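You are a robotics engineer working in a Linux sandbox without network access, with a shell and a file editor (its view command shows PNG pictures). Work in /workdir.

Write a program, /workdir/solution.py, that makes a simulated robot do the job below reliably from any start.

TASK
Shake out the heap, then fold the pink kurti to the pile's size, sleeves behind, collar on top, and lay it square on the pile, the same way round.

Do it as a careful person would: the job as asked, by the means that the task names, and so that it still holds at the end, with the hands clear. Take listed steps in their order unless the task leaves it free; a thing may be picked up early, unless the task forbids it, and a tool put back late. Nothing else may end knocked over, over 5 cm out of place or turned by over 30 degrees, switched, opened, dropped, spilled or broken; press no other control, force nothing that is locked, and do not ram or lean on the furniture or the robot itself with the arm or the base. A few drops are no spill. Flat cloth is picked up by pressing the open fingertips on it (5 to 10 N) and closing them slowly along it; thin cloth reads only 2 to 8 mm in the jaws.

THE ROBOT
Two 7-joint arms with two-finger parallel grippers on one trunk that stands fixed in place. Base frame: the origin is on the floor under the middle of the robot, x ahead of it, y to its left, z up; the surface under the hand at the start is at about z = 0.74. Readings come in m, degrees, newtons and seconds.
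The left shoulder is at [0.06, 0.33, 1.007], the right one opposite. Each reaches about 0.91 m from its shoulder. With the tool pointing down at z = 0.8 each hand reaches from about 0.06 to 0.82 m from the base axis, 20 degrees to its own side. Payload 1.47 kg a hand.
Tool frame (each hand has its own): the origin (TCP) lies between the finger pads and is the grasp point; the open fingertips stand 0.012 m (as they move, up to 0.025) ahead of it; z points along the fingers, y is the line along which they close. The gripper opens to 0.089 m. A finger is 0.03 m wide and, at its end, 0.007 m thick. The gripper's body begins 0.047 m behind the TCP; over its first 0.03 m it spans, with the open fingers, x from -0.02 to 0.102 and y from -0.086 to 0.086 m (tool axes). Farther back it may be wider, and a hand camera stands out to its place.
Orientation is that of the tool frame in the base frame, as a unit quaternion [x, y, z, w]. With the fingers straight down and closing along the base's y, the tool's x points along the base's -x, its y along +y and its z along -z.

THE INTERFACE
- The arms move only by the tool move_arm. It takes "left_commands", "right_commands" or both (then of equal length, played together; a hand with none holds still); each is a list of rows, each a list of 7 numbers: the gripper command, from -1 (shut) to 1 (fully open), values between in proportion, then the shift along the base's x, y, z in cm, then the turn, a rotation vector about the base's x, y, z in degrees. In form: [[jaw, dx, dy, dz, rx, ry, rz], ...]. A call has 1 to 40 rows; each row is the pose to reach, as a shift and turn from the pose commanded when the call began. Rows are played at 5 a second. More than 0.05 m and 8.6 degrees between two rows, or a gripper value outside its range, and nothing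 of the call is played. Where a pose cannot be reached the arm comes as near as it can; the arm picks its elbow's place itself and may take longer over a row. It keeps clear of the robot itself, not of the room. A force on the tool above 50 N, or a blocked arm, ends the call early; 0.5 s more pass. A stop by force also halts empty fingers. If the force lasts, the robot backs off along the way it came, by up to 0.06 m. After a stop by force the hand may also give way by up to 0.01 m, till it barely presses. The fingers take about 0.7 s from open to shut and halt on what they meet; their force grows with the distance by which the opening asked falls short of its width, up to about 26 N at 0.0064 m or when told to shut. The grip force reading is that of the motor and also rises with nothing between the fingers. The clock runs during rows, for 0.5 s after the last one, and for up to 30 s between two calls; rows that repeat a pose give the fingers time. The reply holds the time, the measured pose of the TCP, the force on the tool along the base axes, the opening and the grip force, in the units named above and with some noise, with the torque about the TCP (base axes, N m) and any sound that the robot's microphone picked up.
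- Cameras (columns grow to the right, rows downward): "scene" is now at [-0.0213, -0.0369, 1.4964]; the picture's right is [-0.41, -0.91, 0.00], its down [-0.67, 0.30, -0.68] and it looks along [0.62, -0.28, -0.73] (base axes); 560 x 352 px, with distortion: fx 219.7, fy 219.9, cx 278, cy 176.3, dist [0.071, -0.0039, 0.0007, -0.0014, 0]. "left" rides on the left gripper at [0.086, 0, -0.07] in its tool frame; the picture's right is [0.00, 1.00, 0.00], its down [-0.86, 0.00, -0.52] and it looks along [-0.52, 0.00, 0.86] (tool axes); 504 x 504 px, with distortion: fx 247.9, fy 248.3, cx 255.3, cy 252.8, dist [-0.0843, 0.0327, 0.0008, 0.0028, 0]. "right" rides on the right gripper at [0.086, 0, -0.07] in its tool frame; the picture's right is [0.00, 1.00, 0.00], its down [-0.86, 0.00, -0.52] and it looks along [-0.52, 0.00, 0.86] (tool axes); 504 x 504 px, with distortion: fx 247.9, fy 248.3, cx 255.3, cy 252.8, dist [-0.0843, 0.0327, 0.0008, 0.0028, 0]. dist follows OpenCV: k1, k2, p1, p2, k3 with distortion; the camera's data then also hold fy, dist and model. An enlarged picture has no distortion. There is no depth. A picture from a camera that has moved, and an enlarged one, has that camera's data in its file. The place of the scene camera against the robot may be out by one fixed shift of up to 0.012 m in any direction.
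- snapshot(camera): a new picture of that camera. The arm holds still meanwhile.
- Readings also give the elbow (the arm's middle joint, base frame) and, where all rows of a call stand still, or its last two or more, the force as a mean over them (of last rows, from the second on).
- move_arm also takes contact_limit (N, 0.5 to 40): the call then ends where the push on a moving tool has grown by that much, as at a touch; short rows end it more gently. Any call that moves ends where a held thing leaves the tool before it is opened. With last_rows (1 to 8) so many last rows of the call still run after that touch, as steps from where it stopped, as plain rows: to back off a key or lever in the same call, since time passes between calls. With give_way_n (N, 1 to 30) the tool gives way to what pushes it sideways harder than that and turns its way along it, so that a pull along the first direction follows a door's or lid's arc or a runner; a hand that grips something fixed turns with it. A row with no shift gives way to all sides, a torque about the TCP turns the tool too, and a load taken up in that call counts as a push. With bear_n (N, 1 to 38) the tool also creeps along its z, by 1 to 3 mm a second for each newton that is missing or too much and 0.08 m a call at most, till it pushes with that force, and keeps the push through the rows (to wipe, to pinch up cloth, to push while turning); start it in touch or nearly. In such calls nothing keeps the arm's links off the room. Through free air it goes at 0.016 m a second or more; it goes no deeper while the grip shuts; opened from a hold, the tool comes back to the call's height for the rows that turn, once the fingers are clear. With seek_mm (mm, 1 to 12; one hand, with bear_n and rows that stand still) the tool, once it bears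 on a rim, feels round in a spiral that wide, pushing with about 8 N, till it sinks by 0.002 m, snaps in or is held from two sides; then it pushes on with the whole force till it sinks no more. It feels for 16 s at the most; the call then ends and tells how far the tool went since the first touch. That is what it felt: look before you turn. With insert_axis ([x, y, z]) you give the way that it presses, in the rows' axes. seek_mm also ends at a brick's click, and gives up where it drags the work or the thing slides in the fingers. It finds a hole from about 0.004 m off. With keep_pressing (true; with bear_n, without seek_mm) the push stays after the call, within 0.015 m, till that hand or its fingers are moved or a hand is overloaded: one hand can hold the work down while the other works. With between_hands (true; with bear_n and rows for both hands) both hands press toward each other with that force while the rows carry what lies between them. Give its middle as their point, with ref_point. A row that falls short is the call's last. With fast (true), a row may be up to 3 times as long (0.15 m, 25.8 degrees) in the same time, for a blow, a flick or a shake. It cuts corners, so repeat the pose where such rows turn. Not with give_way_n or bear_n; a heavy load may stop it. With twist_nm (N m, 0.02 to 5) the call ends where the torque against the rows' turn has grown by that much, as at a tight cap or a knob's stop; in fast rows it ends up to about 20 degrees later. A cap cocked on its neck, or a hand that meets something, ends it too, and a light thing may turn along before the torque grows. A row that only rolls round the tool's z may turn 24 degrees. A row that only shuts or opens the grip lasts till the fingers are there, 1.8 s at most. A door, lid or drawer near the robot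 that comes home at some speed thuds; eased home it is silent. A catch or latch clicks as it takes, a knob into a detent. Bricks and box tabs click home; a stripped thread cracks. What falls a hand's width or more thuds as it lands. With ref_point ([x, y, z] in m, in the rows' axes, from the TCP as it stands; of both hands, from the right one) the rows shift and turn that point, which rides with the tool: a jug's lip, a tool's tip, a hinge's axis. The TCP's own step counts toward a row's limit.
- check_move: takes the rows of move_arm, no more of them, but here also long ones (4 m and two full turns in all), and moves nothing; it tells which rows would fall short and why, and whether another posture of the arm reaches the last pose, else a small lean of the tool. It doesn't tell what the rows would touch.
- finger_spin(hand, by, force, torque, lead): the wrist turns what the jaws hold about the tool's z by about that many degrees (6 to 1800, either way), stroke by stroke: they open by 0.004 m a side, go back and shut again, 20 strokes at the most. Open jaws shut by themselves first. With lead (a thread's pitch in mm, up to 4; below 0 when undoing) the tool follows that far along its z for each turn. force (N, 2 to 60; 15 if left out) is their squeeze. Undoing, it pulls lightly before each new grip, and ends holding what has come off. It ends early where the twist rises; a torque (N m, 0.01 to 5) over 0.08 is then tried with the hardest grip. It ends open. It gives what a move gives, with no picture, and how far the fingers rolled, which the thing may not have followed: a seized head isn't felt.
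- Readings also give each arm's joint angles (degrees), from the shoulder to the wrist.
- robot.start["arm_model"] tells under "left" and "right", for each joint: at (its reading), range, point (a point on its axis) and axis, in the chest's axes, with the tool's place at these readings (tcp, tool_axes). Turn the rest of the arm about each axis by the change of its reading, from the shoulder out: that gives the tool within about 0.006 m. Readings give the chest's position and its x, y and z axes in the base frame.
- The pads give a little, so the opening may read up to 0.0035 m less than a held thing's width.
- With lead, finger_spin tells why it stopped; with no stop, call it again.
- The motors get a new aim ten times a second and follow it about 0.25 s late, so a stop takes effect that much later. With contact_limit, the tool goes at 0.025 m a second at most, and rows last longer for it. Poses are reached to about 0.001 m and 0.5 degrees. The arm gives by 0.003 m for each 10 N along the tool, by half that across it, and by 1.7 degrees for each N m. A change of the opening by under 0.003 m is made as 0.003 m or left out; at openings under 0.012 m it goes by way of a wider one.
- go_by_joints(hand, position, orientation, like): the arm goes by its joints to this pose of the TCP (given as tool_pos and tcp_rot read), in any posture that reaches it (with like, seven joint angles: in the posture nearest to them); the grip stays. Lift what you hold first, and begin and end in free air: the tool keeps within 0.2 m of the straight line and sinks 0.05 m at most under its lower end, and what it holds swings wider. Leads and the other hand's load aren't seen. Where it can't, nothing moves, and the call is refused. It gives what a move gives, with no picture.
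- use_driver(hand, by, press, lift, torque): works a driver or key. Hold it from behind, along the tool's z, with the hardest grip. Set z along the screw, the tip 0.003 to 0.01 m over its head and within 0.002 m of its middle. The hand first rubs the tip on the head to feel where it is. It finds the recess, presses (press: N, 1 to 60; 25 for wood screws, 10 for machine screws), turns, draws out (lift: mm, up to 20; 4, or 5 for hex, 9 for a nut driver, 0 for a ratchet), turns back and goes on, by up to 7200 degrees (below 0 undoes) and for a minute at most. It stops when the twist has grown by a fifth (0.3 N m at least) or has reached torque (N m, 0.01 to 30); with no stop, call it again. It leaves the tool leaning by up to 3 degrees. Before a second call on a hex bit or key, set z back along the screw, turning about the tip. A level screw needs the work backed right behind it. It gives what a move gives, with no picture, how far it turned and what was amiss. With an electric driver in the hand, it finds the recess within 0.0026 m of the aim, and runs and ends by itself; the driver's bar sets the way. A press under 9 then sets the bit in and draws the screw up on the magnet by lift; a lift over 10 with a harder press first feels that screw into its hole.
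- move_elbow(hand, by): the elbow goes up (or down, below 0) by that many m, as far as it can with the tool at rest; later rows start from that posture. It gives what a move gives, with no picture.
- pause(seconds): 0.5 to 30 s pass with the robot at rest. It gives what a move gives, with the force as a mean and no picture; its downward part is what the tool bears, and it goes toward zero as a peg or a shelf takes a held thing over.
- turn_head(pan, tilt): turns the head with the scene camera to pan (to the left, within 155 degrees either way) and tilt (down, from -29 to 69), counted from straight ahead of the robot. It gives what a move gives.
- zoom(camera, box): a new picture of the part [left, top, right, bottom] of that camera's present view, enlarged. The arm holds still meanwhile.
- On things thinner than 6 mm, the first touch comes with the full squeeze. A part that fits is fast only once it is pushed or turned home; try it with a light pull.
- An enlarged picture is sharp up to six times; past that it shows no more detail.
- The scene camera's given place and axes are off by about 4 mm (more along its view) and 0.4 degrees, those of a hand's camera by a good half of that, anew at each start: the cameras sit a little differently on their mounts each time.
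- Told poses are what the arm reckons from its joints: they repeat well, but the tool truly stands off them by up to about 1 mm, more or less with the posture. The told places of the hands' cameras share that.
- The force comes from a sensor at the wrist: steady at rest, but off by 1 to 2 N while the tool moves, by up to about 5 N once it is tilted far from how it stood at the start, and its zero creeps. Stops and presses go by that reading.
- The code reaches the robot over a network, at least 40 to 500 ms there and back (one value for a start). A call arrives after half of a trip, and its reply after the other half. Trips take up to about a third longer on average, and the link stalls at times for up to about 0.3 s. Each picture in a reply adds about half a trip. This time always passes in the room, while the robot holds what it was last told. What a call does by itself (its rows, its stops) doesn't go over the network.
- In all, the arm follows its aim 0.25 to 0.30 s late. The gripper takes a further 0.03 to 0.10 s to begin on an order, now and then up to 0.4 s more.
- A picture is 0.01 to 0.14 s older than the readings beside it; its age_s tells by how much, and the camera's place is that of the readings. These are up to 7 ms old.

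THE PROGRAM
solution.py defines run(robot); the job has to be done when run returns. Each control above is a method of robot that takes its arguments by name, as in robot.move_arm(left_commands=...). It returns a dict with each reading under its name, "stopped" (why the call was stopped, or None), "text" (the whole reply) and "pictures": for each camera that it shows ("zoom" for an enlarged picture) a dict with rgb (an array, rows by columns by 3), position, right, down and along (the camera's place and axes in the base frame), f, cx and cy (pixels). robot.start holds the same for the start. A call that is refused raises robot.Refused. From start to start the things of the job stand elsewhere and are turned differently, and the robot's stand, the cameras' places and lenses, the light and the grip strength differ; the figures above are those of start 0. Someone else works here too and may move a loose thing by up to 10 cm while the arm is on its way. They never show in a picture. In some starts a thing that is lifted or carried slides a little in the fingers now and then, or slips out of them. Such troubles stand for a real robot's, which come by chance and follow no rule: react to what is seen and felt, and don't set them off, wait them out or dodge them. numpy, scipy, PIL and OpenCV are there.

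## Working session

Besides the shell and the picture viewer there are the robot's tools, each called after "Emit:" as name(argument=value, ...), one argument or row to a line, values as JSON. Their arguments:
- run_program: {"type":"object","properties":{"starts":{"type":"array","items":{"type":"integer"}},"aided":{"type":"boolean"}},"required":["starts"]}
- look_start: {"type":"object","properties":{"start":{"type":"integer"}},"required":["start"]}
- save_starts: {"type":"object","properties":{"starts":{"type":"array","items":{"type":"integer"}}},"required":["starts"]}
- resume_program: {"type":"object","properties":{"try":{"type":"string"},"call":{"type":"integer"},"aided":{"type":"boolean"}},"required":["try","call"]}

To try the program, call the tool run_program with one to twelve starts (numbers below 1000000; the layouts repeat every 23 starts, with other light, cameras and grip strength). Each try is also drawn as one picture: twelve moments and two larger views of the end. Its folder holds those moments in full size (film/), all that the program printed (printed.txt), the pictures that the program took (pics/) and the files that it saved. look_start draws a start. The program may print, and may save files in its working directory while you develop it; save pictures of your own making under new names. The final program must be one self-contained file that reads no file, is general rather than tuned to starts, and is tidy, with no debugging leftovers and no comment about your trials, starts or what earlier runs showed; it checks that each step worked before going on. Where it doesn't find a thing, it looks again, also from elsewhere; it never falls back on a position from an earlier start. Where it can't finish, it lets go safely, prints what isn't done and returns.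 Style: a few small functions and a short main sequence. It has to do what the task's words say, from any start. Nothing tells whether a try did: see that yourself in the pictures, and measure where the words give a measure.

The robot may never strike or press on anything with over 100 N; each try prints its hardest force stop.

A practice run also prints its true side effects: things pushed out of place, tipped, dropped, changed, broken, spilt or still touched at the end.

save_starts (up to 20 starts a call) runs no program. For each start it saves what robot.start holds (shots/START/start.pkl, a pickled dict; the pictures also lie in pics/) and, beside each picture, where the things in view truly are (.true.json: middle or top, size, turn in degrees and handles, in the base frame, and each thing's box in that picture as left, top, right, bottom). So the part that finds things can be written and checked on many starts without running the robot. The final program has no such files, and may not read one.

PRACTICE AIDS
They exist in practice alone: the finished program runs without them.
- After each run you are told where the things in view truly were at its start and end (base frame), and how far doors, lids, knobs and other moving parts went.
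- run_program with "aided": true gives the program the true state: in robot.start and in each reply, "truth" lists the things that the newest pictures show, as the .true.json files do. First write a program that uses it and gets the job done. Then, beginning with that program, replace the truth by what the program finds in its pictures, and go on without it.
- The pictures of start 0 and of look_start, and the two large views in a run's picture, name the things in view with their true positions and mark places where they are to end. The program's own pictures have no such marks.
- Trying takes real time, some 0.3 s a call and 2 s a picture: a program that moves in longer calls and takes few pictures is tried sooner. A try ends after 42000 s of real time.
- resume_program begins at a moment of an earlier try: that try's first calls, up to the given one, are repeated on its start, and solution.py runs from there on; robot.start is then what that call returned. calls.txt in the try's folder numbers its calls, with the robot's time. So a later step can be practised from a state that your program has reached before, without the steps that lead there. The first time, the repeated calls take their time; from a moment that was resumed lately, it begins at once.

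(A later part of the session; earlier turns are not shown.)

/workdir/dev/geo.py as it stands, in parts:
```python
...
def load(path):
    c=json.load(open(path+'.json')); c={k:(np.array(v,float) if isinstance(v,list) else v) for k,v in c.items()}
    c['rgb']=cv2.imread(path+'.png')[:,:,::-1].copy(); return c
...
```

```bash
cd /workdir/dev; cat src/e14.py; cat build.sh; cat mock.py; cat brief.py; cat seq.py; cat fits.py; ls; ls ../runs | tail -30
```

```text
def recover(A):
    held=[h for h in HANDS if A.poses[h][6]<0.012 and A.reading[h+'_opening']>0.0008]
    up={h:A.here(h,(0,0,max(0,0.88-A.poses[h][2])),0 if h in held[:1] else 0.05) for h in HANDS}
    A.go({h:A.here(h,gap=up[h][6]) for h in HANDS},up)
    return held[0] if held else None
def run(robot):
    v=variant('e14'); A=arms=Arms(robot); tshow(robot.start); robot.turn_head(pan=20,tilt=52)
    X.update(u=0.165,order='ABCD'[v%4],fclose=[0,90,90][v//4],hem_hands=[2,2,1][v%3],carry_hands=[2,1,2][v%3],cams=[90,0,45,90,0,90,0,45,90,90,0,0][v],lean=15*(v%2),sh=v<8); say('X',X)
    hand=None; shaken=False; lays=0
    for k in range(9):
      try:
        if hand:
            h,hand=hand,None; spread_from_corner(A,h); shaken=True; continue
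        cloth=survey(A) if k else None
        if cloth is None or cloth.middle[1]<0.05:
            take_heap(A); hand='right'; continue
        top=fit_pattern(cloth,'collar'); hem=fit_pattern(cloth,'hem')
        inside=sample(cloth.mask,top.place(PATTERN.inside)); body=abs(PATTERN.inside[:,1])<0.15
        say('FIT',k,'collar %.2f'%top.score,top.neck,round(top.angle),top.face_up,'hem %.2f'%hem.score,round(hem.angle),'body %.2f sleeves %.2f'%(inside[body].mean(),inside[~body].mean()))
        if lays>=1+X['sh'] and top.score>0.4 and inside[body].mean()>0.88 and not top.face_up and abs(top.angle)<40:
            fit=refine_fit(cloth,np.where(PATTERN.names=='sleeve',0.1,1.0),top.neck,top.angle)
            lays=9; cloth=fold_sides(A,cloth,fit,0.095)
            finish(A,cloth,fit,pile_truth()); break
        if A.reading['t']>170: break
        if hem.score>0.72 and (top.score<0.45 or top.face_up and top.score<0.6): lay_by_hem(A,cloth,hem); lays+=1
        elif top.score>0.45: lay_by_shoulders(A,cloth,top); lays+=2
        else:
            c=max(corners(cloth),key=lambda c:c.tip[1])
            pinch(A,{'left':grip_pose('left',c.tip+0.022*c.inward,heading(c.inward)+90)}); hand='left'
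      except Mishap as e:
        say('MISHAP',e)
        if lays==9: break
        try: hand=recover(A)
        except Mishap as e: say('MISHAP in recover',e); break
      except Exception: say('CRASH',traceback.format_exc()); break
#!/bin/bash
# build.sh part... : development build
cd /workdir/dev/src; cat a_head.py b_see.py c_move.py dev.py "$@" > /workdir/solution.py; cd /tmp; python3 -c "import sys; sys.dont_write_bytecode=True; sys.path.insert(0,'/workdir'); import solution"
import sys,os,pickle,json,numpy as np,cv2,importlib.util
from scipy.spatial.transform import Rotation as Rot
sys.path.insert(0,'/workdir/dev'); import geo,kin
class Refused(Exception): pass
class Mock:
    Refused=Refused
    def __init__(s,S,start=0,shapes=None):
        s.S=S; s.start=pickle.load(open(f'/workdir/shots/{start}/start.pkl','rb')); s.r=dict(s.start); s.t=0; s.shapes=shapes; s.n=0
        s.truth=s.start['truth']=json.load(open(f'/workdir/shots/{start}/pics/000_scene.true.json'))['things']
        s.q={h:np.array(s.r[h+'_joint angles']) for h in S.HANDS}
    def reply(s): s.r=dict(s.r,t=round(s.t,1),text='',stopped=None,pictures={}); return s.r
    def turn_head(s,**k): return s.reply()
    def pause(s,seconds): s.t+=seconds; return s.reply()
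    def move_elbow(s,**k): return s.reply()
    def go_by_joints(s,hand,position,orientation,like=None):
        s.q[hand],e=kin.ik(hand,np.array(position),Rot.from_quat(orientation).as_matrix(),like,200)
        s.r=dict(s.r); s.r[hand+'_joint angles']=list(s.q[hand]); s.r[hand+'_tool_pos']=list(position); s.r[hand+'_tcp_rot']=list(orientation); s.t+=2; return s.reply()
    def move_arm(s,fast=False,**k):
        json.dumps(k); s.r=dict(s.r); m=3 if fast else 1
        assert not(fast and 'bear_n' in k)
        for h in s.S.HANDS:
            if h+'_commands' not in k: continue
            rows=np.array(k[h+'_commands']); assert len(rows)<=40 and abs(rows[:,0]).max()<=1
            p0=np.array(s.r[h+'_tool_pos']); R0=Rot.from_quat(s.r[h+'_tcp_rot']); p,R=p0,R0
            for row in rows:
                p1=p0+row[1:4]/100; R1=Rot.from_rotvec(row[4:],degrees=True)*R0
                d=np.linalg.norm(p1-p); a=np.degrees((R1*R.inv()).magnitude())
                if d>0.05*m or a>8.6*m: print('ROW LIMIT',h,round(d,3),round(a,1),fast,sys._getframe(3).f_code.co_name)
                p,R=p1,R1
                s.q[h],e=kin.ik(h,p,R.as_matrix(),s.q[h],20)
                if h=='right':
                    pts=kin.fk(h,s.q[h],True)[2]
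                    if min(pts[3][1],pts[5][1])<-0.35: print('WALL',p.round(2),pts[3].round(2),pts[5].round(2),s.q[h].round(),sys._getframe(3).f_code.co_name)
                if e>0.004: print('REACH',h,p.round(2),round(e,3),s.q[h].round(),sys._getframe(3).f_code.co_name)
            s.r[h+'_tool_pos']=list(p); s.r[h+'_tcp_rot']=list(R.as_quat()); s.r[h+'_opening']=max(0.004,(rows[-1,0]+1)/2*0.089); s.r[h+'_grip_force']=20.; s.r[h+'_joint angles']=list(s.q[h])
        s.t+=0.2*len(rows)+0.8
        return s.reply()
    def snapshot(s,camera):
        if camera=='scene': return {}
        R=Rot.from_quat(s.r[camera+'_tcp_rot']); c=dict(s.start['pictures'][camera]); S=s.S
        c['position']=s.r[camera+'_tool_pos']+R.apply([0.086,0,-0.07]); c['right'],c['down'],c['along']=R.apply([[0,1,0],[-0.856,0,-0.517],[-0.517,0,0.856]])
        im=np.full((504,504,3),190,np.uint8)
        def poly(pts,col,z=0.744):
            pts=np.array(pts); pts=np.vstack([np.linspace(a,b,12) for a,b in zip(pts,np.roll(pts,-1,0))])
            uv=geo.project(c,np.c_[pts,np.full(len(pts),z)]); uv=uv[uv[:,0]>-5000]
            if len(uv)>2: cv2.fillPoly(im,[uv.astype(np.int32)],col)
        k,y=s.truth[0],s.truth[1]
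        T=S.turned(y['yaw']+90); box=np.array([(-.115,-.095),(.1,-.095),(.115,-.05),(.115,.05),(.1,.095),(-.115,.095)])
        poly(y['centre'][:2]+box@T,(200,150,30),0.782); poly(y['centre'][:2]+np.array([(.06,-.04),(.11,-.05),(.11,.05),(.06,.04)])@T,(150,110,20),0.782)
        s.n+=1; s.t+=0.3
        for sh in s.shapes(s,camera,sys._getframe(2)): poly(sh,(170,50,85))
        return dict(pictures={camera:dict(c,rgb=im)},truth=s.truth)
def shapes(s,camera,frame):
    names=[]
    while frame: names.append(frame.f_code.co_name); frame=frame.f_back
    k=s.truth[0]; c=np.array(k['centre'][:2]); H=s.S.HALF
    if 'take_heap' in names or s.n<2: return [[np.array(k['own_corners'][2][:2])-(0.015,0),c+(0,-0.08),c+(0.08,0),c+(0,0.08)]]
    if 'spread_from_corner' in names: return [[(0.42,0.45),(0.5,0.3),(0.42,0.05),(0.36,0.3)]]
    if 'finish' in names: return [np.array([(0,-.095),(0.225,-.095),(0.225,.095),(0,.095)])@s.S.turned(-6)+(0.24,0.33)]
    return [np.vstack([H,H[-2:0:-1]*(1,-1)])@s.S.turned(-6)+(0.24,0.33)]
if __name__=='__main__':
    os.makedirs('/tmp/mock',exist_ok=True); os.chdir('/tmp/mock'); sys.dont_write_bytecode=True
    for v in map(int,sys.argv[1:]):
        sp=importlib.util.spec_from_file_location('sol','/workdir/solution.py'); S=importlib.util.module_from_spec(sp); sp.loader.exec_module(S)
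        S.variant=lambda tag:v
        m=Mock(S,v%23,shapes); S.run(m); print('variant',v,'t',round(m.t)); os.system("grep -A12 -E 'CRASH|MISHAP' log.txt")
import sys,glob,re
for d in sorted(glob.glob(f'runs/{sys.argv[1]}_*'),key=lambda d:int(re.search(r'start(\d+)',d).group(1))):
    out=[]; L=open(d+'/log.txt').read().split('\n')
    for l in L:
        if l.startswith('X '): out.append(re.sub(r"[{}' ]",'',l[2:]))
        if l.startswith('PINCH'): out.append('P'+'/'.join('%.0f'%(1e4*float(m[0]))+('*' if float(m[1])<12 else '') for m in re.findall(r'\([^,]*, [^,]*, ([^,]*), ([^,]*),',l)))
        if l.startswith('TIP'): out.append('tip%.2f'%float(l.split()[-1]))
        if l.startswith('FIT'): out.append('\n      ['+l[4:]+']')
        if l.startswith(('MISHAP','CRASH')): out.append('<'+l[7:75]+'>')
        if l.startswith(('STRIP','PACK','NOTE')): out.append('\n      '+l.replace('array','')[:230])
        if 'leant' in l or 'knock' in l: out.append(l.strip())
    print(d[9:],re.findall(r'real=(\d+)',' '.join(L))[-1]+'s',' '.join(out))
import sys,glob,re; sys.path.insert(0,'/workdir/dev')
from fits import *
def seq(run,starts=None,n=8,s=0.62,sel=slice(1,None),box=(0.17,0.77,0.03,0.63),out='viz/a.png',pat='*left',pad=True,z=0.744):
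    ims=[]
    for d in sorted(glob.glob(f'runs/{run}_*'),key=lambda d:int(re.search(r'start(\d+)',d).group(1))):
        if starts and int(re.search(r'start(\d+)',d).group(1)) not in starts: continue
        row=[crop(base(view_of(f,z)),box,text=name(f),s=s) for f in sorted(glob.glob(f'{d}/pics/{pat}.png'))[sel]]
        if pad and row: row=row[:n]+[row[0]*0]*(n-len(row))
        ims+=row
    tile(ims,n,out)
if __name__=='__main__': exec('seq('+sys.argv[1]+')')
import sys,glob,json,time; sys.path.insert(0,'/workdir/dev')
import geo
exec(open('/workdir/dev/src/a_head.py').read()); exec(open('/workdir/dev/src/b_see.py').read())
def view_of(f,z=0.744):
    c=geo.load(f[:-4])
    if 'dist' not in c:
        c['dist']=np.zeros(5); c['fy']=c['f']; c['rgb']=np.vstack([c['rgb'],c['rgb']*0])
    return top_view(c,z)
def px(p): return tuple(int(v) for v in ((np.asarray(p)-CORNER)/CELL)[::-1])
def base(view): return np.clip(view.rgb*190*np.where(view.seen,1,0.6)[...,None],0,255).astype(np.uint8).copy()
def crop(im,box=(0.16,0.82,-0.08,0.68),text='',s=1.0):
    a=px((box[0],box[2])); b=px((box[1],box[3])); im=im[a[1]:b[1],a[0]:b[0]][::-1,::-1].copy()
    if s!=1: im=cv2.resize(im,None,fx=s,fy=s,interpolation=cv2.INTER_AREA if s<1 else cv2.INTER_CUBIC)
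    for k,t in enumerate(text.split('\n')): cv2.putText(im,t,(3,12+13*k),0,0.42,(0,0,200),1)
    return im
def tile(ims,n,out='viz/a.png'):
    ims=ims+[ims[0]*0]*(-len(ims)%n); geo.save(out,np.vstack([np.hstack(ims[i:i+n]) for i in range(0,len(ims),n)]))
def name(f): return f.split('/')[1].replace('start','')+':'+f.split('/')[-1][:3]
def show_fits(fs,n=6,s=0.8):
    ims=[]
    for f in fs:
        v=view_of(f); c=find_cloth(v); im=base(v); text=name(f)
        if c:
            for end,col in (('hem',(0,200,0)),('collar',(0,0,255))):
                fit=fit_pattern(c,end); text+='\n%s %.2f f%.2f %s'%(end,fit.score,fit.filled,'up' if fit.face_up else '')
                for p,m,q in zip(fit.place(PATTERN.points),fit.met,PATTERN.points):
                    if (q[0]>0.25)==(end=='hem'): cv2.circle(im,px(p),1 if m>0.5 else 0,col,-1)
            for k in corners(c): cv2.circle(im,px(k.tip),3,(0,255,255),1)
        ims.append(crop(im,text=text,s=s))
    tile(ims,n)
if __name__=='__main__':
    t=time.time(); fs=[f for a in sys.argv[1:] for f in sorted(glob.glob(a))]; show_fits(fs); print(len(fs),time.time()-t)
brief.py
build.sh
elbow.py
fits.py
geo.py
kin.py
lib0.py
lib1.py
lib2.py
mock.py
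pinches.py
seq.py
sheet.py
src
wall.py
010_start7
011_start2
012_start0
012_start1
012_start10
012_start11
012_start2
012_start3
012_start4
012_start5
012_start6
012_start7
012_start8
012_start9
013_start0
013_start1
013_start2
013_start3
014_start10
014_start13
014_start14
014_start15
014_start18
014_start2
014_start21
014_start25
014_start29
014_start36
014_start38
014_start6
```

```bash
cd /workdir; python3 dev/brief.py 014; ls runs/014_start2 runs/014_start2/pics; cat runs/014_start2/pics/000_scene.json 2>/dev/null | head -30; cat shots/0/pics/000_scene.true.json | python3 -c "import json,sys; d=json.load(sys.stdin); [print(t) for t in d['things'][:4]]"
```

```text
start2 3731s u:0.165,order:A,fclose:90,hem_hands:1,carry_hands:2,cams:90,lean:0,sh:False P78* tip0.36 P44 
      [2 collar 0.56 [0.337 0.405] -23 True hem 0.86 -178 body 0.52 sleeves 0.55] P67/70 
      [3 collar 0.65 [0.383 0.349] -11 False hem 0.81 -6 body 0.72 sleeves 0.75] P70*/37 
      [4 collar 0.60 [0.246 0.341] -5 False hem 0.97 -2 body 0.99 sleeves 0.79] P44* P33 P41 P41 
      STRIP [0.002 0.437] [[-87, 91], [-93, 94], [-95, 91], [-95, 94], [-93, 94], [-87, 91]] P44* 
      PACK [0.    0.226] [[-91, 95], [-96, 94], [-98, 91]] P92/78
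start6 4193s u:0.165,order:C,fclose:90,hem_hands:2,carry_hands:2,cams:0,lean:0,sh:True P77* tip0.34 P58* 
      [2 collar 0.30 [0.348 0.27 ] 22 False hem 0.49 -160 body 0.45 sleeves 0.26] P67* tip0.36 P67* 
      [4 collar 0.33 [0.332 0.32 ] 10 True hem 0.43 -160 body 0.46 sleeves 0.43] P45 tip0.40 P48 
      [6 collar 0.52 [0.373 0.188] 46 False hem 0.49 3 body 0.56 sleeves 0.54] P64*/83* 
      [7 collar 0.63 [0.242 0.337] -4 False hem 0.95 -14 body 0.96 sleeves 0.56] P38* P38* P61 P38* P35* P45* 
      STRIP [0.016 0.448] [[-62, 102], [-66, 99], [-74, 97], [-78, 98], [-76, 97], [-73, 92]] P67*/0 <the cloth is not in the fingers>
start10 3056s u:0.165,order:B,fclose:0,hem_hands:2,carry_hands:1,cams:0,lean:15,sh:True P45 tip0.37 P45 
      [2 collar 0.33 [0.318 0.246] 16 True hem 0.86 -176 body 0.52 sleeves 0.30] P53/73 
      [3 collar 0.78 [0.393 0.328] -7 False hem 0.78 -6 body 0.70 sleeves 0.87] P39/31 
      [4 collar 0.80 [0.237 0.342] -5 False hem 0.96 -5 body 1.00 sleeves 0.95] P39 P45* P48* P45* 
      STRIP [0.016 0.446] [[-58, 65], [-67, 64], [-79, 64], [-85, 61], [-85, 56], [-73, 53]] P17/0 <the cloth is not in the fingers>
start13 3934s u:0.165,order:D,fclose:0,hem_hands:2,carry_hands:2,cams:90,lean:15,sh:True P35 tip0.35 P80* 
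      [2 collar 0.51 [0.374 0.425] -34 True hem 0.82 174 body 0.56 sleeves 0.55] P80*/80* 
      [3 collar 0.54 [0.389 0.332] -7 False hem 0.57 -6 body 0.69 sleeves 0.58] P56*/35 
      [4 collar 0.67 [0.25  0.387] -13 False hem 0.95 -10 body 1.00 sleeves 0.76] P53*/35* P49* P63* 
      STRIP [0.012 0.43 ] [[-63, 62], [-70, 58], [-78, 56], [-83, 54], [-82, 63], [-73, 73]] P46*/32* 
      PACK [0.014 0.245] [[-64, 66], [-73, 70], [-83, 60]] P73/80*
start14 1868s u:0.165,order:B,fclose:90,hem_hands:2,carry_hands:2,cams:90,lean:15,sh:False P79* tip0.35 P43 
      [2 collar 0.60 [0.375 0.195] 50 True hem 0.75 -164 body 0.65 sleeves 0.58] P65/43 
      [3 collar 0.55 [0.353 0.26 ] 8 False hem 0.80 -5 body 0.77 sleeves 0.52] <no cloth where it was expected> 
      [4 collar 0.55 [0.353 0.26 ] 8 False hem 0.80 -4 body 0.77 sleeves 0.52] <no cloth where it was expected> 
      [5 collar 0.55 [0.353 0.26 ] 8 False hem 0.80 -4 body 0.77 sleeves 0.52] <no cloth where it was expected> 
      [6 collar 0.55 [0.354 0.26 ] 8 False hem 0.80 -4 body 0.77 sleeves 0.52] <no cloth where it was expected> 
      [7 collar 0.55 [0.353 0.26 ] 8 False hem 0.80 -4 body 0.77 sleeves 0.52] <no cloth where it was expected> 
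      [8 collar 0.55 [0.353 0.26 ] 8 False hem 0.80 -4 body 0.77 sleeves 0.52] <no cloth where it was expected>
start15 3892s u:0.165,order:C,fclose:90,hem_hands:2,carry_hands:1,cams:0,lean:0,sh:False P41 tip0.34 P65 
      [2 collar 0.41 [0.334 0.298] 20 False hem 0.57 -1 body 0.53 sleeves 0.30] P61 tip0.39 P48 
      [4 collar 0.54 [0.406 0.201] 42 False hem 0.60 -3 body 0.57 sleeves 0.50] P31/65* 
      [5 collar 0.55 [0.246 0.345] -4 False hem 0.91 -14 body 0.95 sleeves 0.48] P41* P44* P44 P44* P24 P31 
      STRIP [0.012 0.441] [[-90, 89], [-88, 87], [-87, 85], [-82, 89], [-79, 92], [-73, 92]] P51*/44* 
      PACK [0.004 0.21 ] [[-85, 88], [-91, 86], [-94, 84]] P75* <an arm fell short>
start18 4023s u:0.165,order:A,fclose:0,hem_hands:2,carry_hands:2,cams:90,lean:0,sh:True P68* tip0.36 P68* 
      [2 collar 0.30 [0.317 0.242] 18 True hem 0.89 -174 body 0.51 sleeves 0.33] P65/65 
      [3 collar 0.65 [0.395 0.344] -10 False hem 0.80 -7 body 0.70 sleeves 0.79] P65*/36 
      [4 collar 0.71 [0.242 0.329] -2 False hem 0.96 -3 body 1.00 sleeves 0.82] P44* P68* P36 P56* 
      STRIP [0.02  0.439] [[-53, 76], [-45, 71], [-48, 69], [-66, 72], [-79, 69], [-85, 65]] P44*/15* 
      PACK [0.024 0.249] [[-57, 78], [-86, 71], [-74, 73]] P77/83
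start21 3406s u:0.165,order:B,fclose:90,hem_hands:1,carry_hands:2,cams:90,lean:15,sh:True P65* tip0.37 P56* 
      [2 collar 0.43 [0.324 0.234] 24 False hem 0.54 3 body 0.54 sleeves 0.25] P56* tip0.41 P65 
      [4 collar 0.34 [0.37 0.22] 42 False hem 0.50 -142 body 0.51 sleeves 0.31] P31 tip0.41 P65* 
      [6 collar 0.41 [0.344 0.24 ] 29 False hem 0.55 12 body 0.50 sleeves 0.43] P53 tip0.41 P43 
      [8 collar 0.59 [0.371 0.197] 49 False hem 0.51 7 body 0.59 sleeves 0.57]
start25 3959s u:0.165,order:D,fclose:90,hem_hands:2,carry_hands:1,cams:45,lean:15,sh:True P68* tip0.33 P81* 
      [2 collar 0.38 [0.353 0.388] 3 False hem 0.68 -3 body 0.46 sleeves 0.33] P81* tip0.37 P75* 
      [4 collar 0.33 [0.376 0.217] 40 False hem 0.52 -141 body 0.52 sleeves 0.20] P75* tip0.38 P57* 
      [6 collar 0.43 [0.343 0.266] 24 False hem 0.62 5 body 0.54 sleeves 0.35] P81* tip0.36 P83* 
      [8 collar 0.19 [0.341 0.385] -32 False hem 0.52 -132 body 0.48 sleeves 0.18]
start29 3177s u:0.165,order:C,fclose:0,hem_hands:1,carry_hands:2,cams:45,lean:0,sh:True P64* tip0.35 P70* 
      [2 collar 0.35 [0.353 0.252] 30 False hem 0.48 -10 body 0.52 sleeves 0.26] P77* tip0.40 P70* 
      [4 collar 0.47 [0.364 0.219] 37 True hem 0.58 -147 body 0.54 sleeves 0.35] P83*/80* 
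      [5 collar 0.49 [0.238 0.258] 8 False hem 0.75 -17 body 0.84 sleeves 0.47] <no cloth where it was expected> 
      [6 collar 0.49 [0.238 0.258] 8 False hem 0.75 -17 body 0.84 sleeves 0.47] <no cloth where it was expected> 
      [7 collar 0.49 [0.238 0.258] 8 False hem 0.75 -17 body 0.84 sleeves 0.47] <no cloth where it was expected> 
      [8 collar 0.49 [0.238 0.258] 8 False hem 0.75 -17 body 0.84 sleeves 0.47] <no cloth where it was expected>
start36 3651s u:0.165,order:A,fclose:90,hem_hands:2,carry_hands:1,cams:0,lean:0,sh:True P53* tip0.34 P79* 
      [2 collar 0.53 [0.341 0.44 ] -31 True hem 0.90 177 body 0.58 sleeves 0.56] P89*/67 
      [3 collar 0.62 [0.366 0.361] -13 False hem 0.86 -8 body 0.77 sleeves 0.64] P56*/65* 
      [4 collar 0.64 [0.243 0.32 ] -1 False hem 0.80 0 body 0.99 sleeves 0.70] P43 P43 P43* P40 
      STRIP [0.009 0.441] [[-77, 99], [-75, 99], [-75, 97], [-75, 99], [-75, 101], [-73, 91]] P48/19 
      PACK [-0.001  0.197] [[-77, 103], [-83, 107], [-71, 105]] P103 <an arm fell short>
start38 3407s u:0.165,order:D,fclose:90,hem_hands:1,carry_hands:2,cams:0,lean:15,sh:False P76* tip0.36 P59* 
      [2 collar 0.52 [0.316 0.275] 10 True hem 0.83 -179 body 0.55 sleeves 0.21] P59/79 
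      [3 collar 0.64 [0.4   0.331] -7 False hem 0.81 -5 body 0.69 sleeves 0.72] P63/63 
      [4 collar 0.71 [0.243 0.348] -8 False hem 0.94 -6 body 1.00 sleeves 0.79] P43/40* P50* P43* 
      STRIP [0.005 0.441] [[-83, 104], [-84, 101], [-85, 98], [-84, 101], [-80, 99], [-77, 103]] P50* 
      PACK [0.001 0.313] [[-84, 105], [-85, 101], [-85, 100], [-7, 98]] P0/0 <the cloth is not in the fingers>
runs/014_start2:
calls.txt
film
film.png
log.txt
pics
printed.txt
solution.py

runs/014_start2/pics:
000_left.json
000_left.png
000_right.json
000_right.png
000_scene.json
000_scene.png
003_right.json
003_right.png
007_right.json
007_right.png
017_left.json
017_left.png
031_left.json
031_left.png
044_left.json
044_left.png
057_left.json
057_left.png
067_left.json
067_left.png
076_left.json
076_left.png
084_left.json
084_left.png
093_left.json
093_left.png
104_left.json
104_left.png
111_scene.json
111_scene.png
116_left.json
116_left.png
{"position": [-0.0251, -0.043, 1.4957], "right": [-0.4884, -0.8726, 0.0], "down": [-0.644, 0.3605, -0.6748], "along": [0.5888, -0.3296, -0.738], "f": 282.2, "cx": 278.0, "cy": 176.3, "fy": 282.5, "dist": [0.071, -0.0039, 0.0007, -0.0014, 0], "model": "radial", "age_s": 0.028}{'name': 'pink kurti', 'centre': [0.662, -0.377, 0.772], 'corners': [[0.542, -0.419, 0.748], [0.613, -0.474, 0.742], [0.765, -0.311, 0.743], [0.717, -0.278, 0.744]], 'top_z': 0.851, 'own_corners': [[0.661, -0.298, 0.741], [0.666, -0.371, 0.741], [0.562, -0.422, 0.741], [0.742, -0.326, 0.741]], 'lies_open': 0.21, 'neck': [0.636, -0.46, 0.745], 'box': [261, 144, 307, 182]}
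{'name': 'folded yellow kurti', 'centre': [0.389, -0.077, 0.771], 'size': [0.189, 0.229, 0.021], 'yaw': -81.0, 'tilt': 0, 'foot_top_z': [0.761, 0.782], 'box': [207, 206, 276, 274]}
{'name': 'folded green kurti', 'centre': [0.4, -0.066, 0.75], 'size': [0.189, 0.229, 0.021], 'yaw': -83.0, 'tilt': 0, 'foot_top_z': [0.738, 0.762], 'box': [207, 230, 273, 275]}
```

View /workdir/start0/pics/000_left.png

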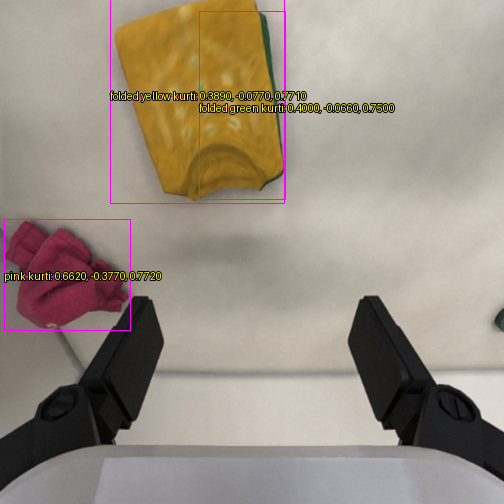

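View /workdir/start0/pics/000_scene.png

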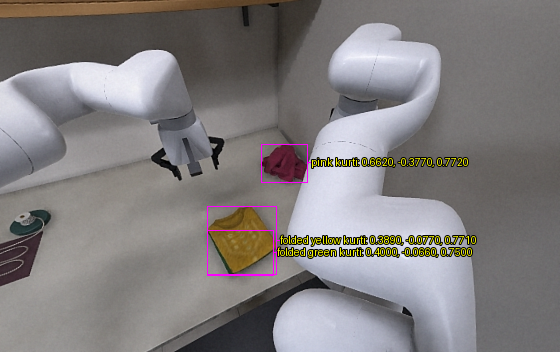

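```bash
cd /workdir; python3 - <<'E'
import cv2,numpy as np
a=[cv2.imread(f'runs/014_start2/pics/{n}.png') for n in ('003_right','116_left','104_left')]
cv2.imwrite('viz/a.png',np.hstack(a))
E
cat dev/geo.py; cat runs/014_start2/printed.txt | tail -20; tail -60 runs/014_start2/log.txt | cut -c1-230
```

```text
import numpy as np, cv2, json, pickle
def load(path):
    c=json.load(open(path+'.json')); c={k:(np.array(v,float) if isinstance(v,list) else v) for k,v in c.items()}
    c['rgb']=cv2.imread(path+'.png')[:,:,::-1].copy(); return c
def KD(c):
    return np.array([[c['f'],0,c['cx']],[0,c.get('fy',c['f']),c['cy']],[0,0,1.]]), np.array(c.get('dist',np.zeros(5)),float)
def axes(c): return np.array([c['right'],c['down'],c['along']],float)
def rays(c,uv):
    K,D=KD(c); n=cv2.undistortPoints(np.array(uv,float).reshape(-1,1,2),K,D).reshape(-1,2)
    return np.c_[n,np.ones(len(n))]@axes(c)
def onplane(c,uv,val=0.74,ax=2):
    r=rays(c,uv); return c['position']+r*((val-c['position'][ax])/r[:,ax])[:,None]
def project(c,P):
    q=(np.array(P,float).reshape(-1,3)-c['position'])@axes(c).T
    K,D=KD(c); z=np.maximum(q[:,2],1e-6); x=q[:,0]/z;y=q[:,1]/z; r2=x*x+y*y
    g=1+D[0]*r2+D[1]*r2**2+D[4]*r2**3
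    xd=x*g+2*D[2]*x*y+D[3]*(r2+2*x*x); yd=y*g+D[2]*(r2+2*y*y)+2*D[3]*x*y
    uv=np.c_[K[0,0]*xd+K[0,2],K[1,1]*yd+K[1,2]]
    uv[(q[:,2]<0.01)|(r2>4)]=-1e4
    return uv
def ortho(c,x0=0.15,x1=0.95,y0=-0.55,y1=1.0,res=0.002,z=0.74):
    xs=np.arange(x1,x0,-res); ys=np.arange(y1,y0,-res)
    X,Y=np.meshgrid(xs,ys,indexing='ij')
    uv=project(c,np.c_[X.ravel(),Y.ravel(),np.full(X.size,z)]).reshape(*X.shape,2).astype(np.float32)
    return cv2.remap(c['rgb'],uv[...,0],uv[...,1],cv2.INTER_CUBIC)
def grid(im,x1=0.95,y1=1.0,res=0.002,step=0.1):
    im=im.copy()
    for x in np.arange(0,1.2,step):
        r=int(round((x1-x)/res))
        if 0<=r<im.shape[0]: cv2.line(im,(0,r),(8,r),(0,0,255),1); cv2.putText(im,'%.2f'%x,(10,r+4),0,0.35,(0,0,255),1)
    for y in np.arange(-1,1.2,step):
        q=int(round((y1-y)/res))
        if 0<=q<im.shape[1]: cv2.line(im,(q,0),(q,8),(0,0,255),1); cv2.putText(im,'%.2f'%y,(q-12,20),0,0.35,(0,0,255),1)
    for x in np.arange(0,1.2,step):
        for y in np.arange(-1,1.2,step):
            cv2.circle(im,(int(round((y1-y)/res)),int(round((x1-x)/res))),1,(0,0,255),-1)
    return im
def save(p,rgb): cv2.imwrite(p,np.ascontiguousarray(rgb[:,:,::-1]))
[let_go<fold_over<fold_sides] t=169.6 real=3117 rows=5  stop=None
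    l [ 0.356  0.323  0.834 -2.082  0.     0.     0.03 ] err [-2  0 -3] F [-0.3, 0.2, -0.1] w 0.03 0.1 q [-4, -25, 6, 161, 4, 44, -3] el [-0.02  0.32  1.29]
[survey<fold_sides] t=171.3 real=3120 rows=4  stop=None
    l [ 0.39   0.32   1.22   0.    12.     0.     0.089] err [-2 -1 -4] F [0.0, 0.6, -0.4] w 0.0888 0.0 q [-4, -32, 4, 105, 2, 94, -1] el [-0.05  0.32  1.28]
    r [ 0.45  -0.02   1.     0.     0.     0.     0.089] err [0 0 0] F [0.2, -0.3, 0.0] w 0.0888 0.0 q [5, 5, 35, 105, -3, 71, 41] el [ 0.12 -0.29  1.3 ]
   truth {'own_corners': [[0.671, 0.381, 0.759], [0.659, 0.294, 0.752], [0.368, 0.338, 0.751], [0.346, 0.297, 0.774]], 'neck': [0.26, 0.338, 0.742], 'lies_open': 0.53, 'top_z': 0.777, 'centre': [0.456, 0.324, 0.747]}
STRIP [0.002 0.437] [[-87, 91], [-93, 94], [-95, 91], [-95, 94], [-93, 94], [-87, 91]]
[come_together<finish] t=173.9 real=3123 rows=5  stop=None
    l [  0.657   0.384   0.905 -92.082   0.      0.      0.04 ] err [-1  0  0] F [-0.1, 0.2, 1.8] w 0.0403 0.0 q [-1, 27, -5, 88, 3, 66, -99] el [0.24 0.34 1.25]
[pinch<fold_over<finish] t=175.8 real=3124 rows=1  stop=None
    l [  0.657   0.314   0.815 -92.082   0.      0.      0.04 ] err [-1  2 -1] F [0.0, 0.2, 0.0] w 0.0403 0.1 q [4, 32, -3, 95, 2, 53, -92] el [0.26 0.32 1.23]
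[pinch<fold_over<finish] t=177.9 real=3137 rows=2  stop=None
    l [  0.657   0.314   0.749 -92.082   0.      0.      0.04 ] err [-2 -1 -3] F [-0.2, 0.5, 0.3] w 0.0403 0.0 q [3, 38, -2, 97, 2, 45, -92] el [0.28 0.32 1.2 ]
[pinch<fold_over<finish] t=185.7 real=3260 rows=6 bear stop=None
    l [  0.657   0.314   0.749 -92.082   0.      0.      0.   ] err [ 0 -1 -6] F [0.3, 0.5, 7.0] w 0.0044 7.0 q [3, 39, -2, 96, 2, 45, -91] el [0.28 0.32 1.2 ]
PINCH {'left': (0.04, 0.7428, 0.0044, 7.0, 7.0)}
HOLD {'left': (0.0044, 7.0)}
[fold_over<finish] t=190.2 real=3328 rows=18  stop=None
    l [  0.306   0.327   0.762 -92.082   0.      0.      0.   ] err [-2  0 -6] F [-0.4, 0.2, 0.4] w 0.0044 6.8 q [3, -20, -3, 174, -2, 27, -91] el [0.01 0.33 1.3 ]
HOLD {'left': (0.0044, 6.8)}
[let_go<fold_over<finish] t=192.3 real=3358 rows=5  stop=None
    l [  0.306   0.327   0.842 -92.082   0.      0.      0.03 ] err [-3  0 -6] F [-0.4, 0.2, 0.1] w 0.0296 0.0 q [3, -40, -3, 169, -2, 51, -90] el [-0.09  0.34  1.27]
[part_hands<finish] t=193.7 real=3369 rows=2  stop=None
    l [  0.346   0.447   0.922 -92.082   0.      0.      0.03 ] err [-3  0 -6] F [-0.1, 1.0, 0.2] w 0.0296 0.1 q [-5, -32, -16, 150, -9, 62, -107] el [-0.05  0.33  1.28]
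[survey<finish] t=195.6 real=3370 rows=5  stop=None
    l [ 0.39   0.32   1.22   0.    12.     0.     0.089] err [-2  0 -6] F [-0.3, 0.7, 0.1] w 0.0888 0.0 q [-23, -33, 14, 106, 10, 95, -8] el [-0.04  0.27  1.28]
    r [ 0.45  -0.02   1.     0.     0.     0.     0.089] err [0 0 0] F [0.1, 0.4, 0.0] w 0.0888 0.0 q [4, 5, 35, 105, -3, 71, 40] el [ 0.12 -0.3   1.3 ]
   truth {'own_corners': [[0.318, 0.427, 0.758], [0.262, 0.298, 0.745], [0.377, 0.338, 0.753], [0.346, 0.291, 0.756]], 'neck': [0.27, 0.335, 0.742], 'lies_open': 0.27, 'top_z': 0.787, 'centre': [0.375, 0.325, 0.753]}
PACK [0.    0.226] [[-91, 95], [-96, 94], [-98, 91]]
[come_together<finish] t=198.3 real=3373 rows=5  stop=None
    l [ 0.452  0.452  0.909 87.918 -0.073 -1.999  0.05 ] err [-2  0 -6] F [-0.7, -0.1, -0.2] w 0.0496 0.0 q [-47, -10, 28, 133, 7, 56, 64] el [0.08 0.31 1.3 ]
    r [  0.447   0.183   0.909 -92.082   0.073   1.999   0.05 ] err [ 0  1 -1] F [0.0, 0.1, -0.2] w 0.0496 0.1 q [37, 37, 23, 74, -14, 70, 152] el [ 0.22 -0.18  1.21]
[pinch<finish] t=200.4 real=3375 rows=2  stop=None
    l [ 0.452  0.382  0.819 87.918 -0.073 -1.999  0.05 ] err [-2  0 -5] F [-0.3, 0.6, 0.0] w 0.0496 0.1 q [-42, -2, 34, 143, 5, 39, 76] el [0.1  0.33 1.3 ]
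    r [  0.447   0.253   0.819 -92.082   1.18    3.664   0.05 ] err [0 1 1] F [0.1, 0.2, 0.1] w 0.0496 0.0 q [45, 53, 20, 62, -17, 64, 156] el [ 0.24 -0.13  1.14]
[pinch<finish] t=202.5 real=3400 rows=2  stop=None
    l [ 0.452  0.382  0.753 87.918 -0.073 -1.999  0.05 ] err [-2  0 -4] F [-0.7, 1.0, 4.8] w 0.05 0.6 q [-41, 10, 31, 145, -8, 27, 84] el [0.15 0.37 1.29]
    r [  0.447   0.253   0.753 -92.082   1.18    3.664   0.05 ] err [0 1 0] F [0.0, 0.4, 1.3] w 0.05 0.1 q [44, 58, 21, 64, -20, 58, 157] el [ 0.25 -0.13  1.12]
[pinch<finish] t=206.2 real=3486 rows=6 bear stop=None
    l [ 0.452  0.382  0.753 87.918 -0.073 -1.999  0.   ] err [-2 -1 -4] F [-1.6, 0.2, 6.7] w 0.0092 28.1 q [-41, 10, 31, 145, -7, 27, 84] el [0.15 0.37 1.29]
    r [  0.447   0.253   0.753 -92.082   1.18    3.664   0.   ] err [ 1  2 -4] F [-0.6, -0.1, 6.9] w 0.0078 26.8 q [44, 58, 20, 64, -20, 57, 157] el [ 0.24 -0.12  1.12]
PINCH {'left': (0.05, 0.749, 0.0092, 28.1, 6.7), 'right': (0.05, 0.7489, 0.0078, 26.8, 6.9)}
HOLD {'left': (0.0092, 28.1), 'right': (0.0078, 26.8)}
[finish] t=211.5 real=3589 rows=21  stop=None
    l [ 0.534 -0.025  1.042 91.     0.035 -2.     0.   ] err [-1  0 -3] F [0.0, 0.4, 0.3] w 0.0092 27.3 q [-105, -35, 119, 70, 32, 90, 111] el [0.15 0.16 1.23]
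    r [  0.537  -0.155   1.042 -89.     -0.035   2.      0.   ] err [-1 -1 -5] F [-0.1, 0.4, -0.5] w 0.0078 27.3 q [11, 5, 8, 96, 1, 79, 108] el [ 0.13 -0.31  1.29]
[finish] t=216.3 real=3689 rows=17  stop=None
    l [ 0.299 -0.029  0.796 91.     0.035 -2.     0.   ] err [ 1  0 -1] F [1.9, 1.0, 5.9] w 0.0096 28.0 q [-52, -19, 108, 136, 31, 39, 125] el [0.03 0.21 1.28]
    r [  0.302  -0.159   0.796 -89.     -0.035   2.      0.   ] err [ 2  0 -2] F [2.8, -0.5, 7.3] w 0.0081 27.8 q [20, -19, 16, 164, 12, 34, 114] el [ 0.01 -0.33  1.3 ]
HOLD {'left': (0.0096, 28.0), 'right': (0.0081, 27.8)}
[let_go<finish] t=218.3 real=3723 rows=5  stop=None
    l [ 0.299 -0.029  0.876 91.     0.035 -2.     0.05 ] err [-1  1 -3] F [0.1, 0.6, 0.3] w 0.0496 0.0 q [-24, -17, 78, 133, 23, 51, 130] el [0.01 0.25 1.29]
    r [  0.302  -0.159   0.876 -89.     -0.035   2.      0.05 ] err [-1 -1 -6] F [0.0, -0.1, -0.3] w 0.0503 0.0 q [20, -32, 15, 158, 12, 52, 114] el [-0.05 -0.35  1.28]
[part_hands<finish] t=219.6 real=3729 rows=2  stop=None
    l [ 0.339  0.091  0.956 91.     0.035 -2.     0.05 ] err [ 0  0 -2] F [0.2, 0.7, 0.1] w 0.0496 0.1 q [-12, -31, 44, 136, 25, 68, 110] el [-0.05  0.27  1.28]
    r [  0.382  -0.159   0.956 -89.     -0.035   2.      0.05 ] err [ 0 -1 -6] F [0.1, 0.2, -0.4] w 0.0503 0.1 q [14, -22, 11, 137, 7, 64, 111] el [-0.   -0.34  1.3 ]
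[finish] t=222.3 real=3731 rows=5  stop=None
    l [ 0.331 -0.032  1.05   0.    12.     0.     0.089] err [-1  0 -2] F [0.1, 0.3, 0.4] w 0.0888 0.0 q [4, -17, 48, 116, 4, 69, 51] el [0.  0.3 1.3]
    r [ 0.6   -0.24   1.     0.    11.837  1.973  0.089] err [-2  1 -5] F [0.4, 0.6, 0.3] w 0.0888 0.0 q [10, 4, -1, 110, 0, 54, 10] el [ 0.13 -0.32  1.3 ]
   truth {'own_corners': [[0.437, -0.002, 0.801], [0.473, -0.147, 0.787], [0.388, -0.072, 0.797], [0.403, -0.122, 0.787]], 'neck': [0.475, -0.067, 0.786], 'lies_open': 0.27, 'top_z': 0.822, 'centre': [0.368, -0.087, 0.795]}
```

View /workdir/viz/a.png

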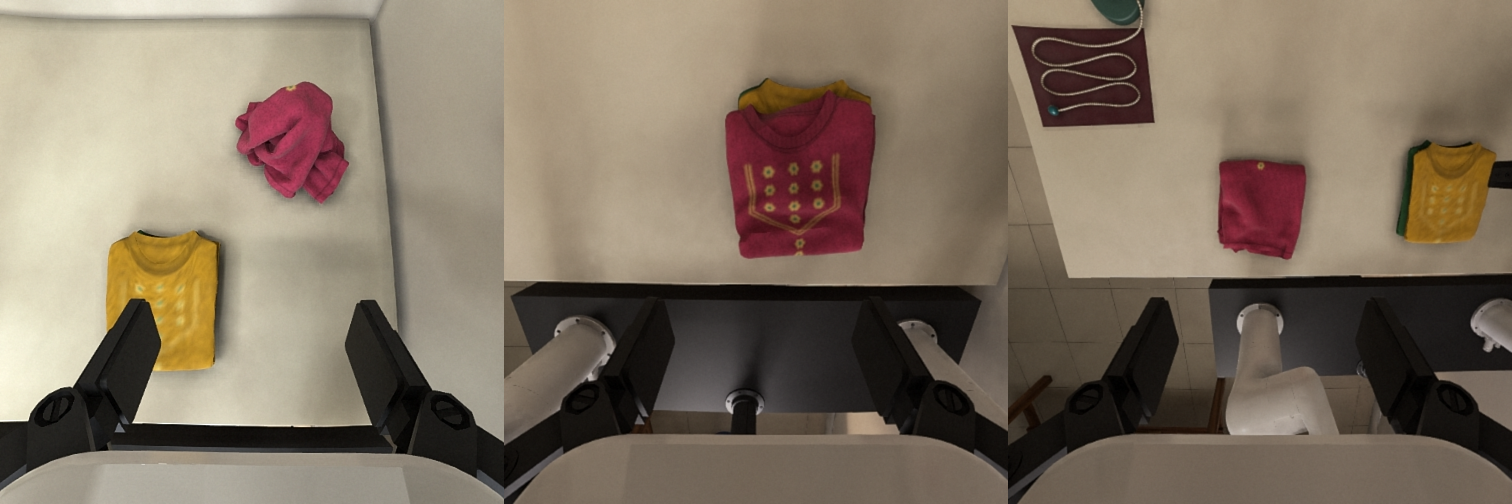

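```bash
cd /workdir; python3 dev/seq.py "'014',[2,10,13,18,36,38],n=5,s=1.0,sel=slice(1,6),box=(0.18,0.74,0.03,0.63)"
```

```text
(no output)
```

View /workdir/viz/a.png

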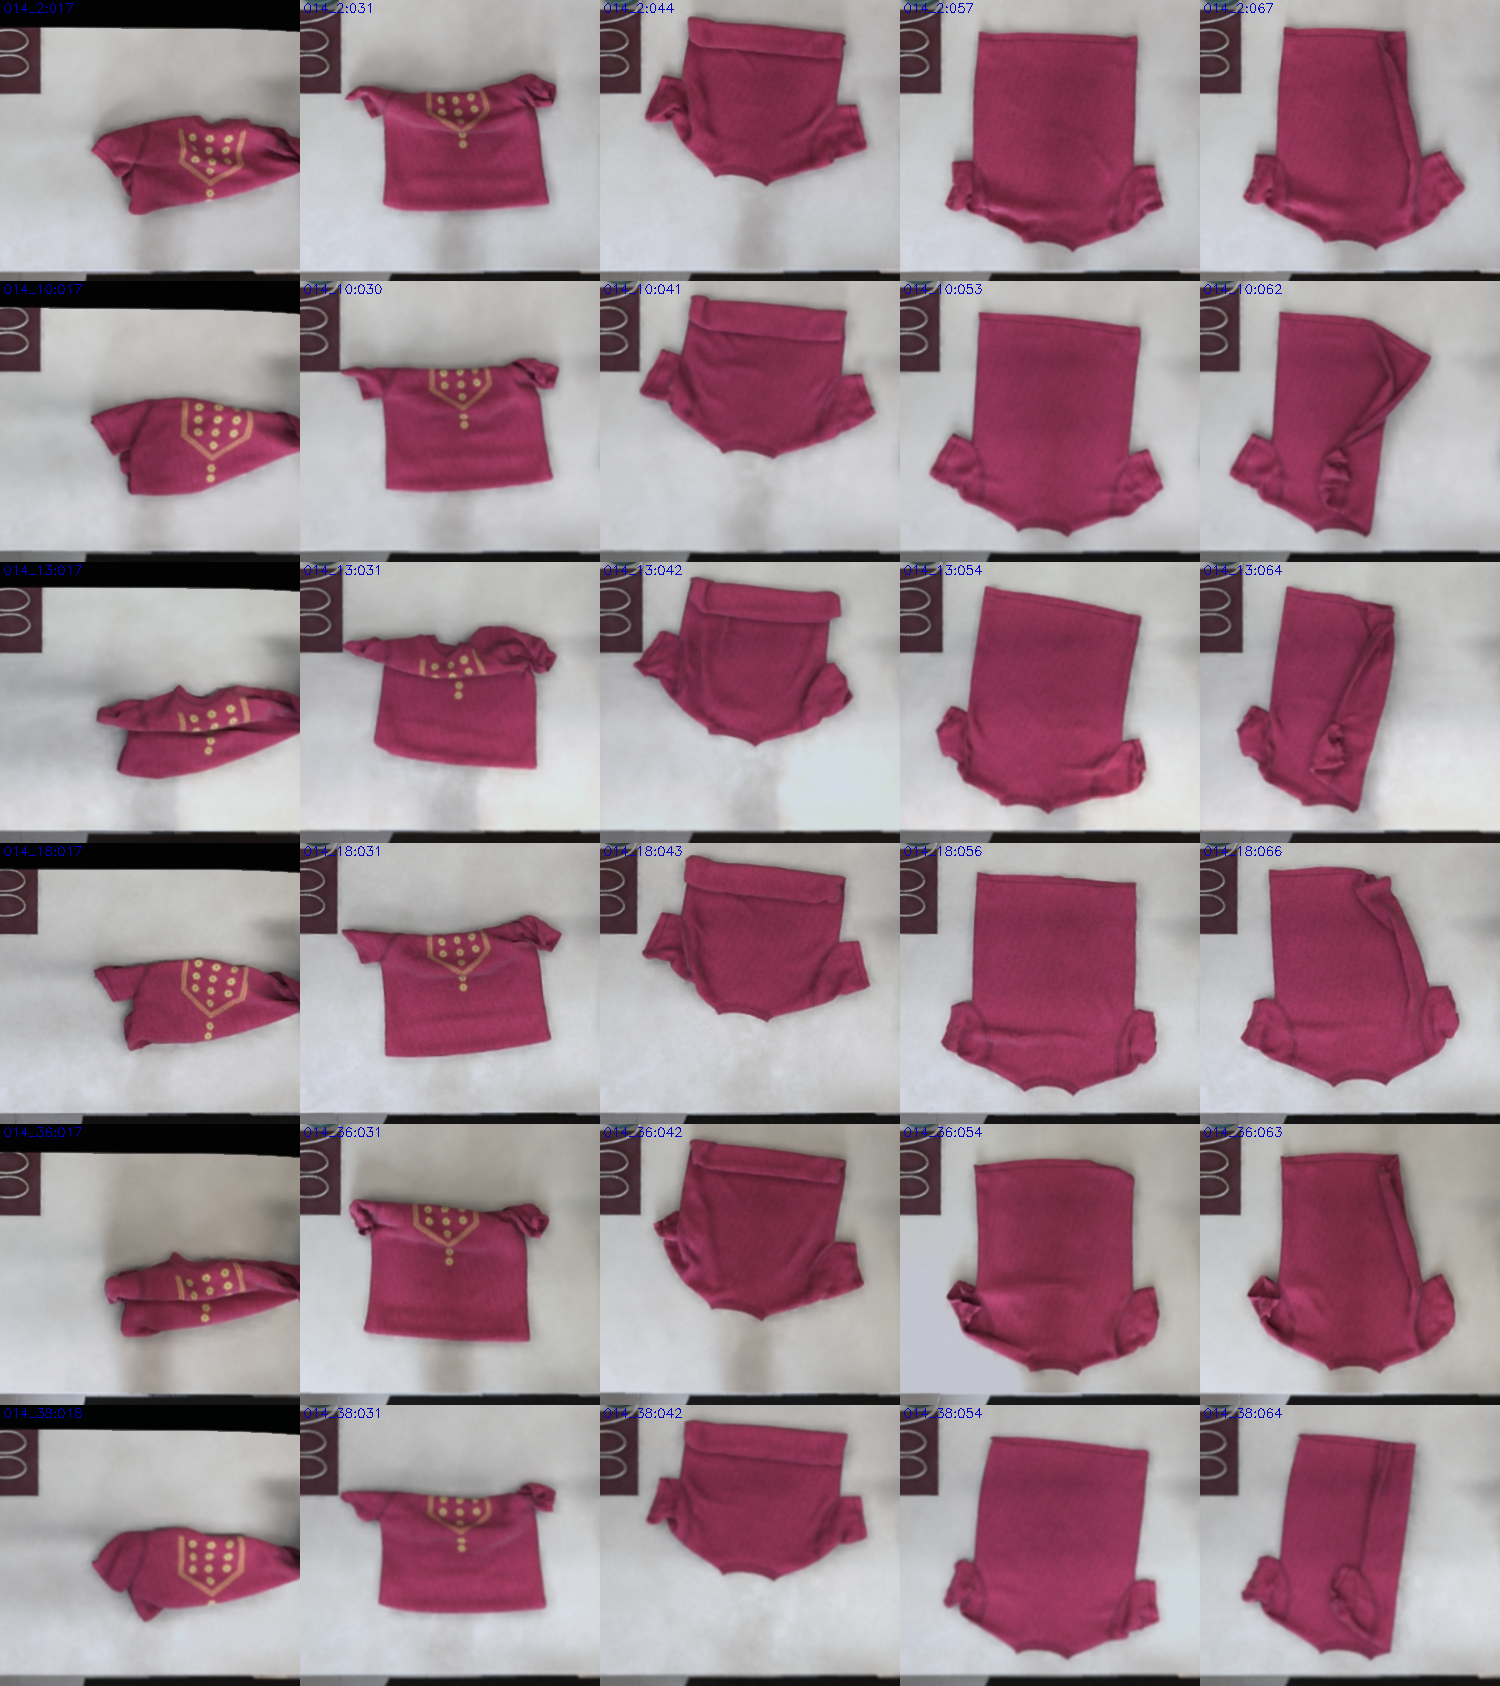

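```bash
cd /workdir; python3 dev/seq.py "'014',[6,14,15,21,25,29],n=8,s=0.7,sel=slice(1,9),box=(0.18,0.74,0.03,0.63)"
```

```text
(no output)
```

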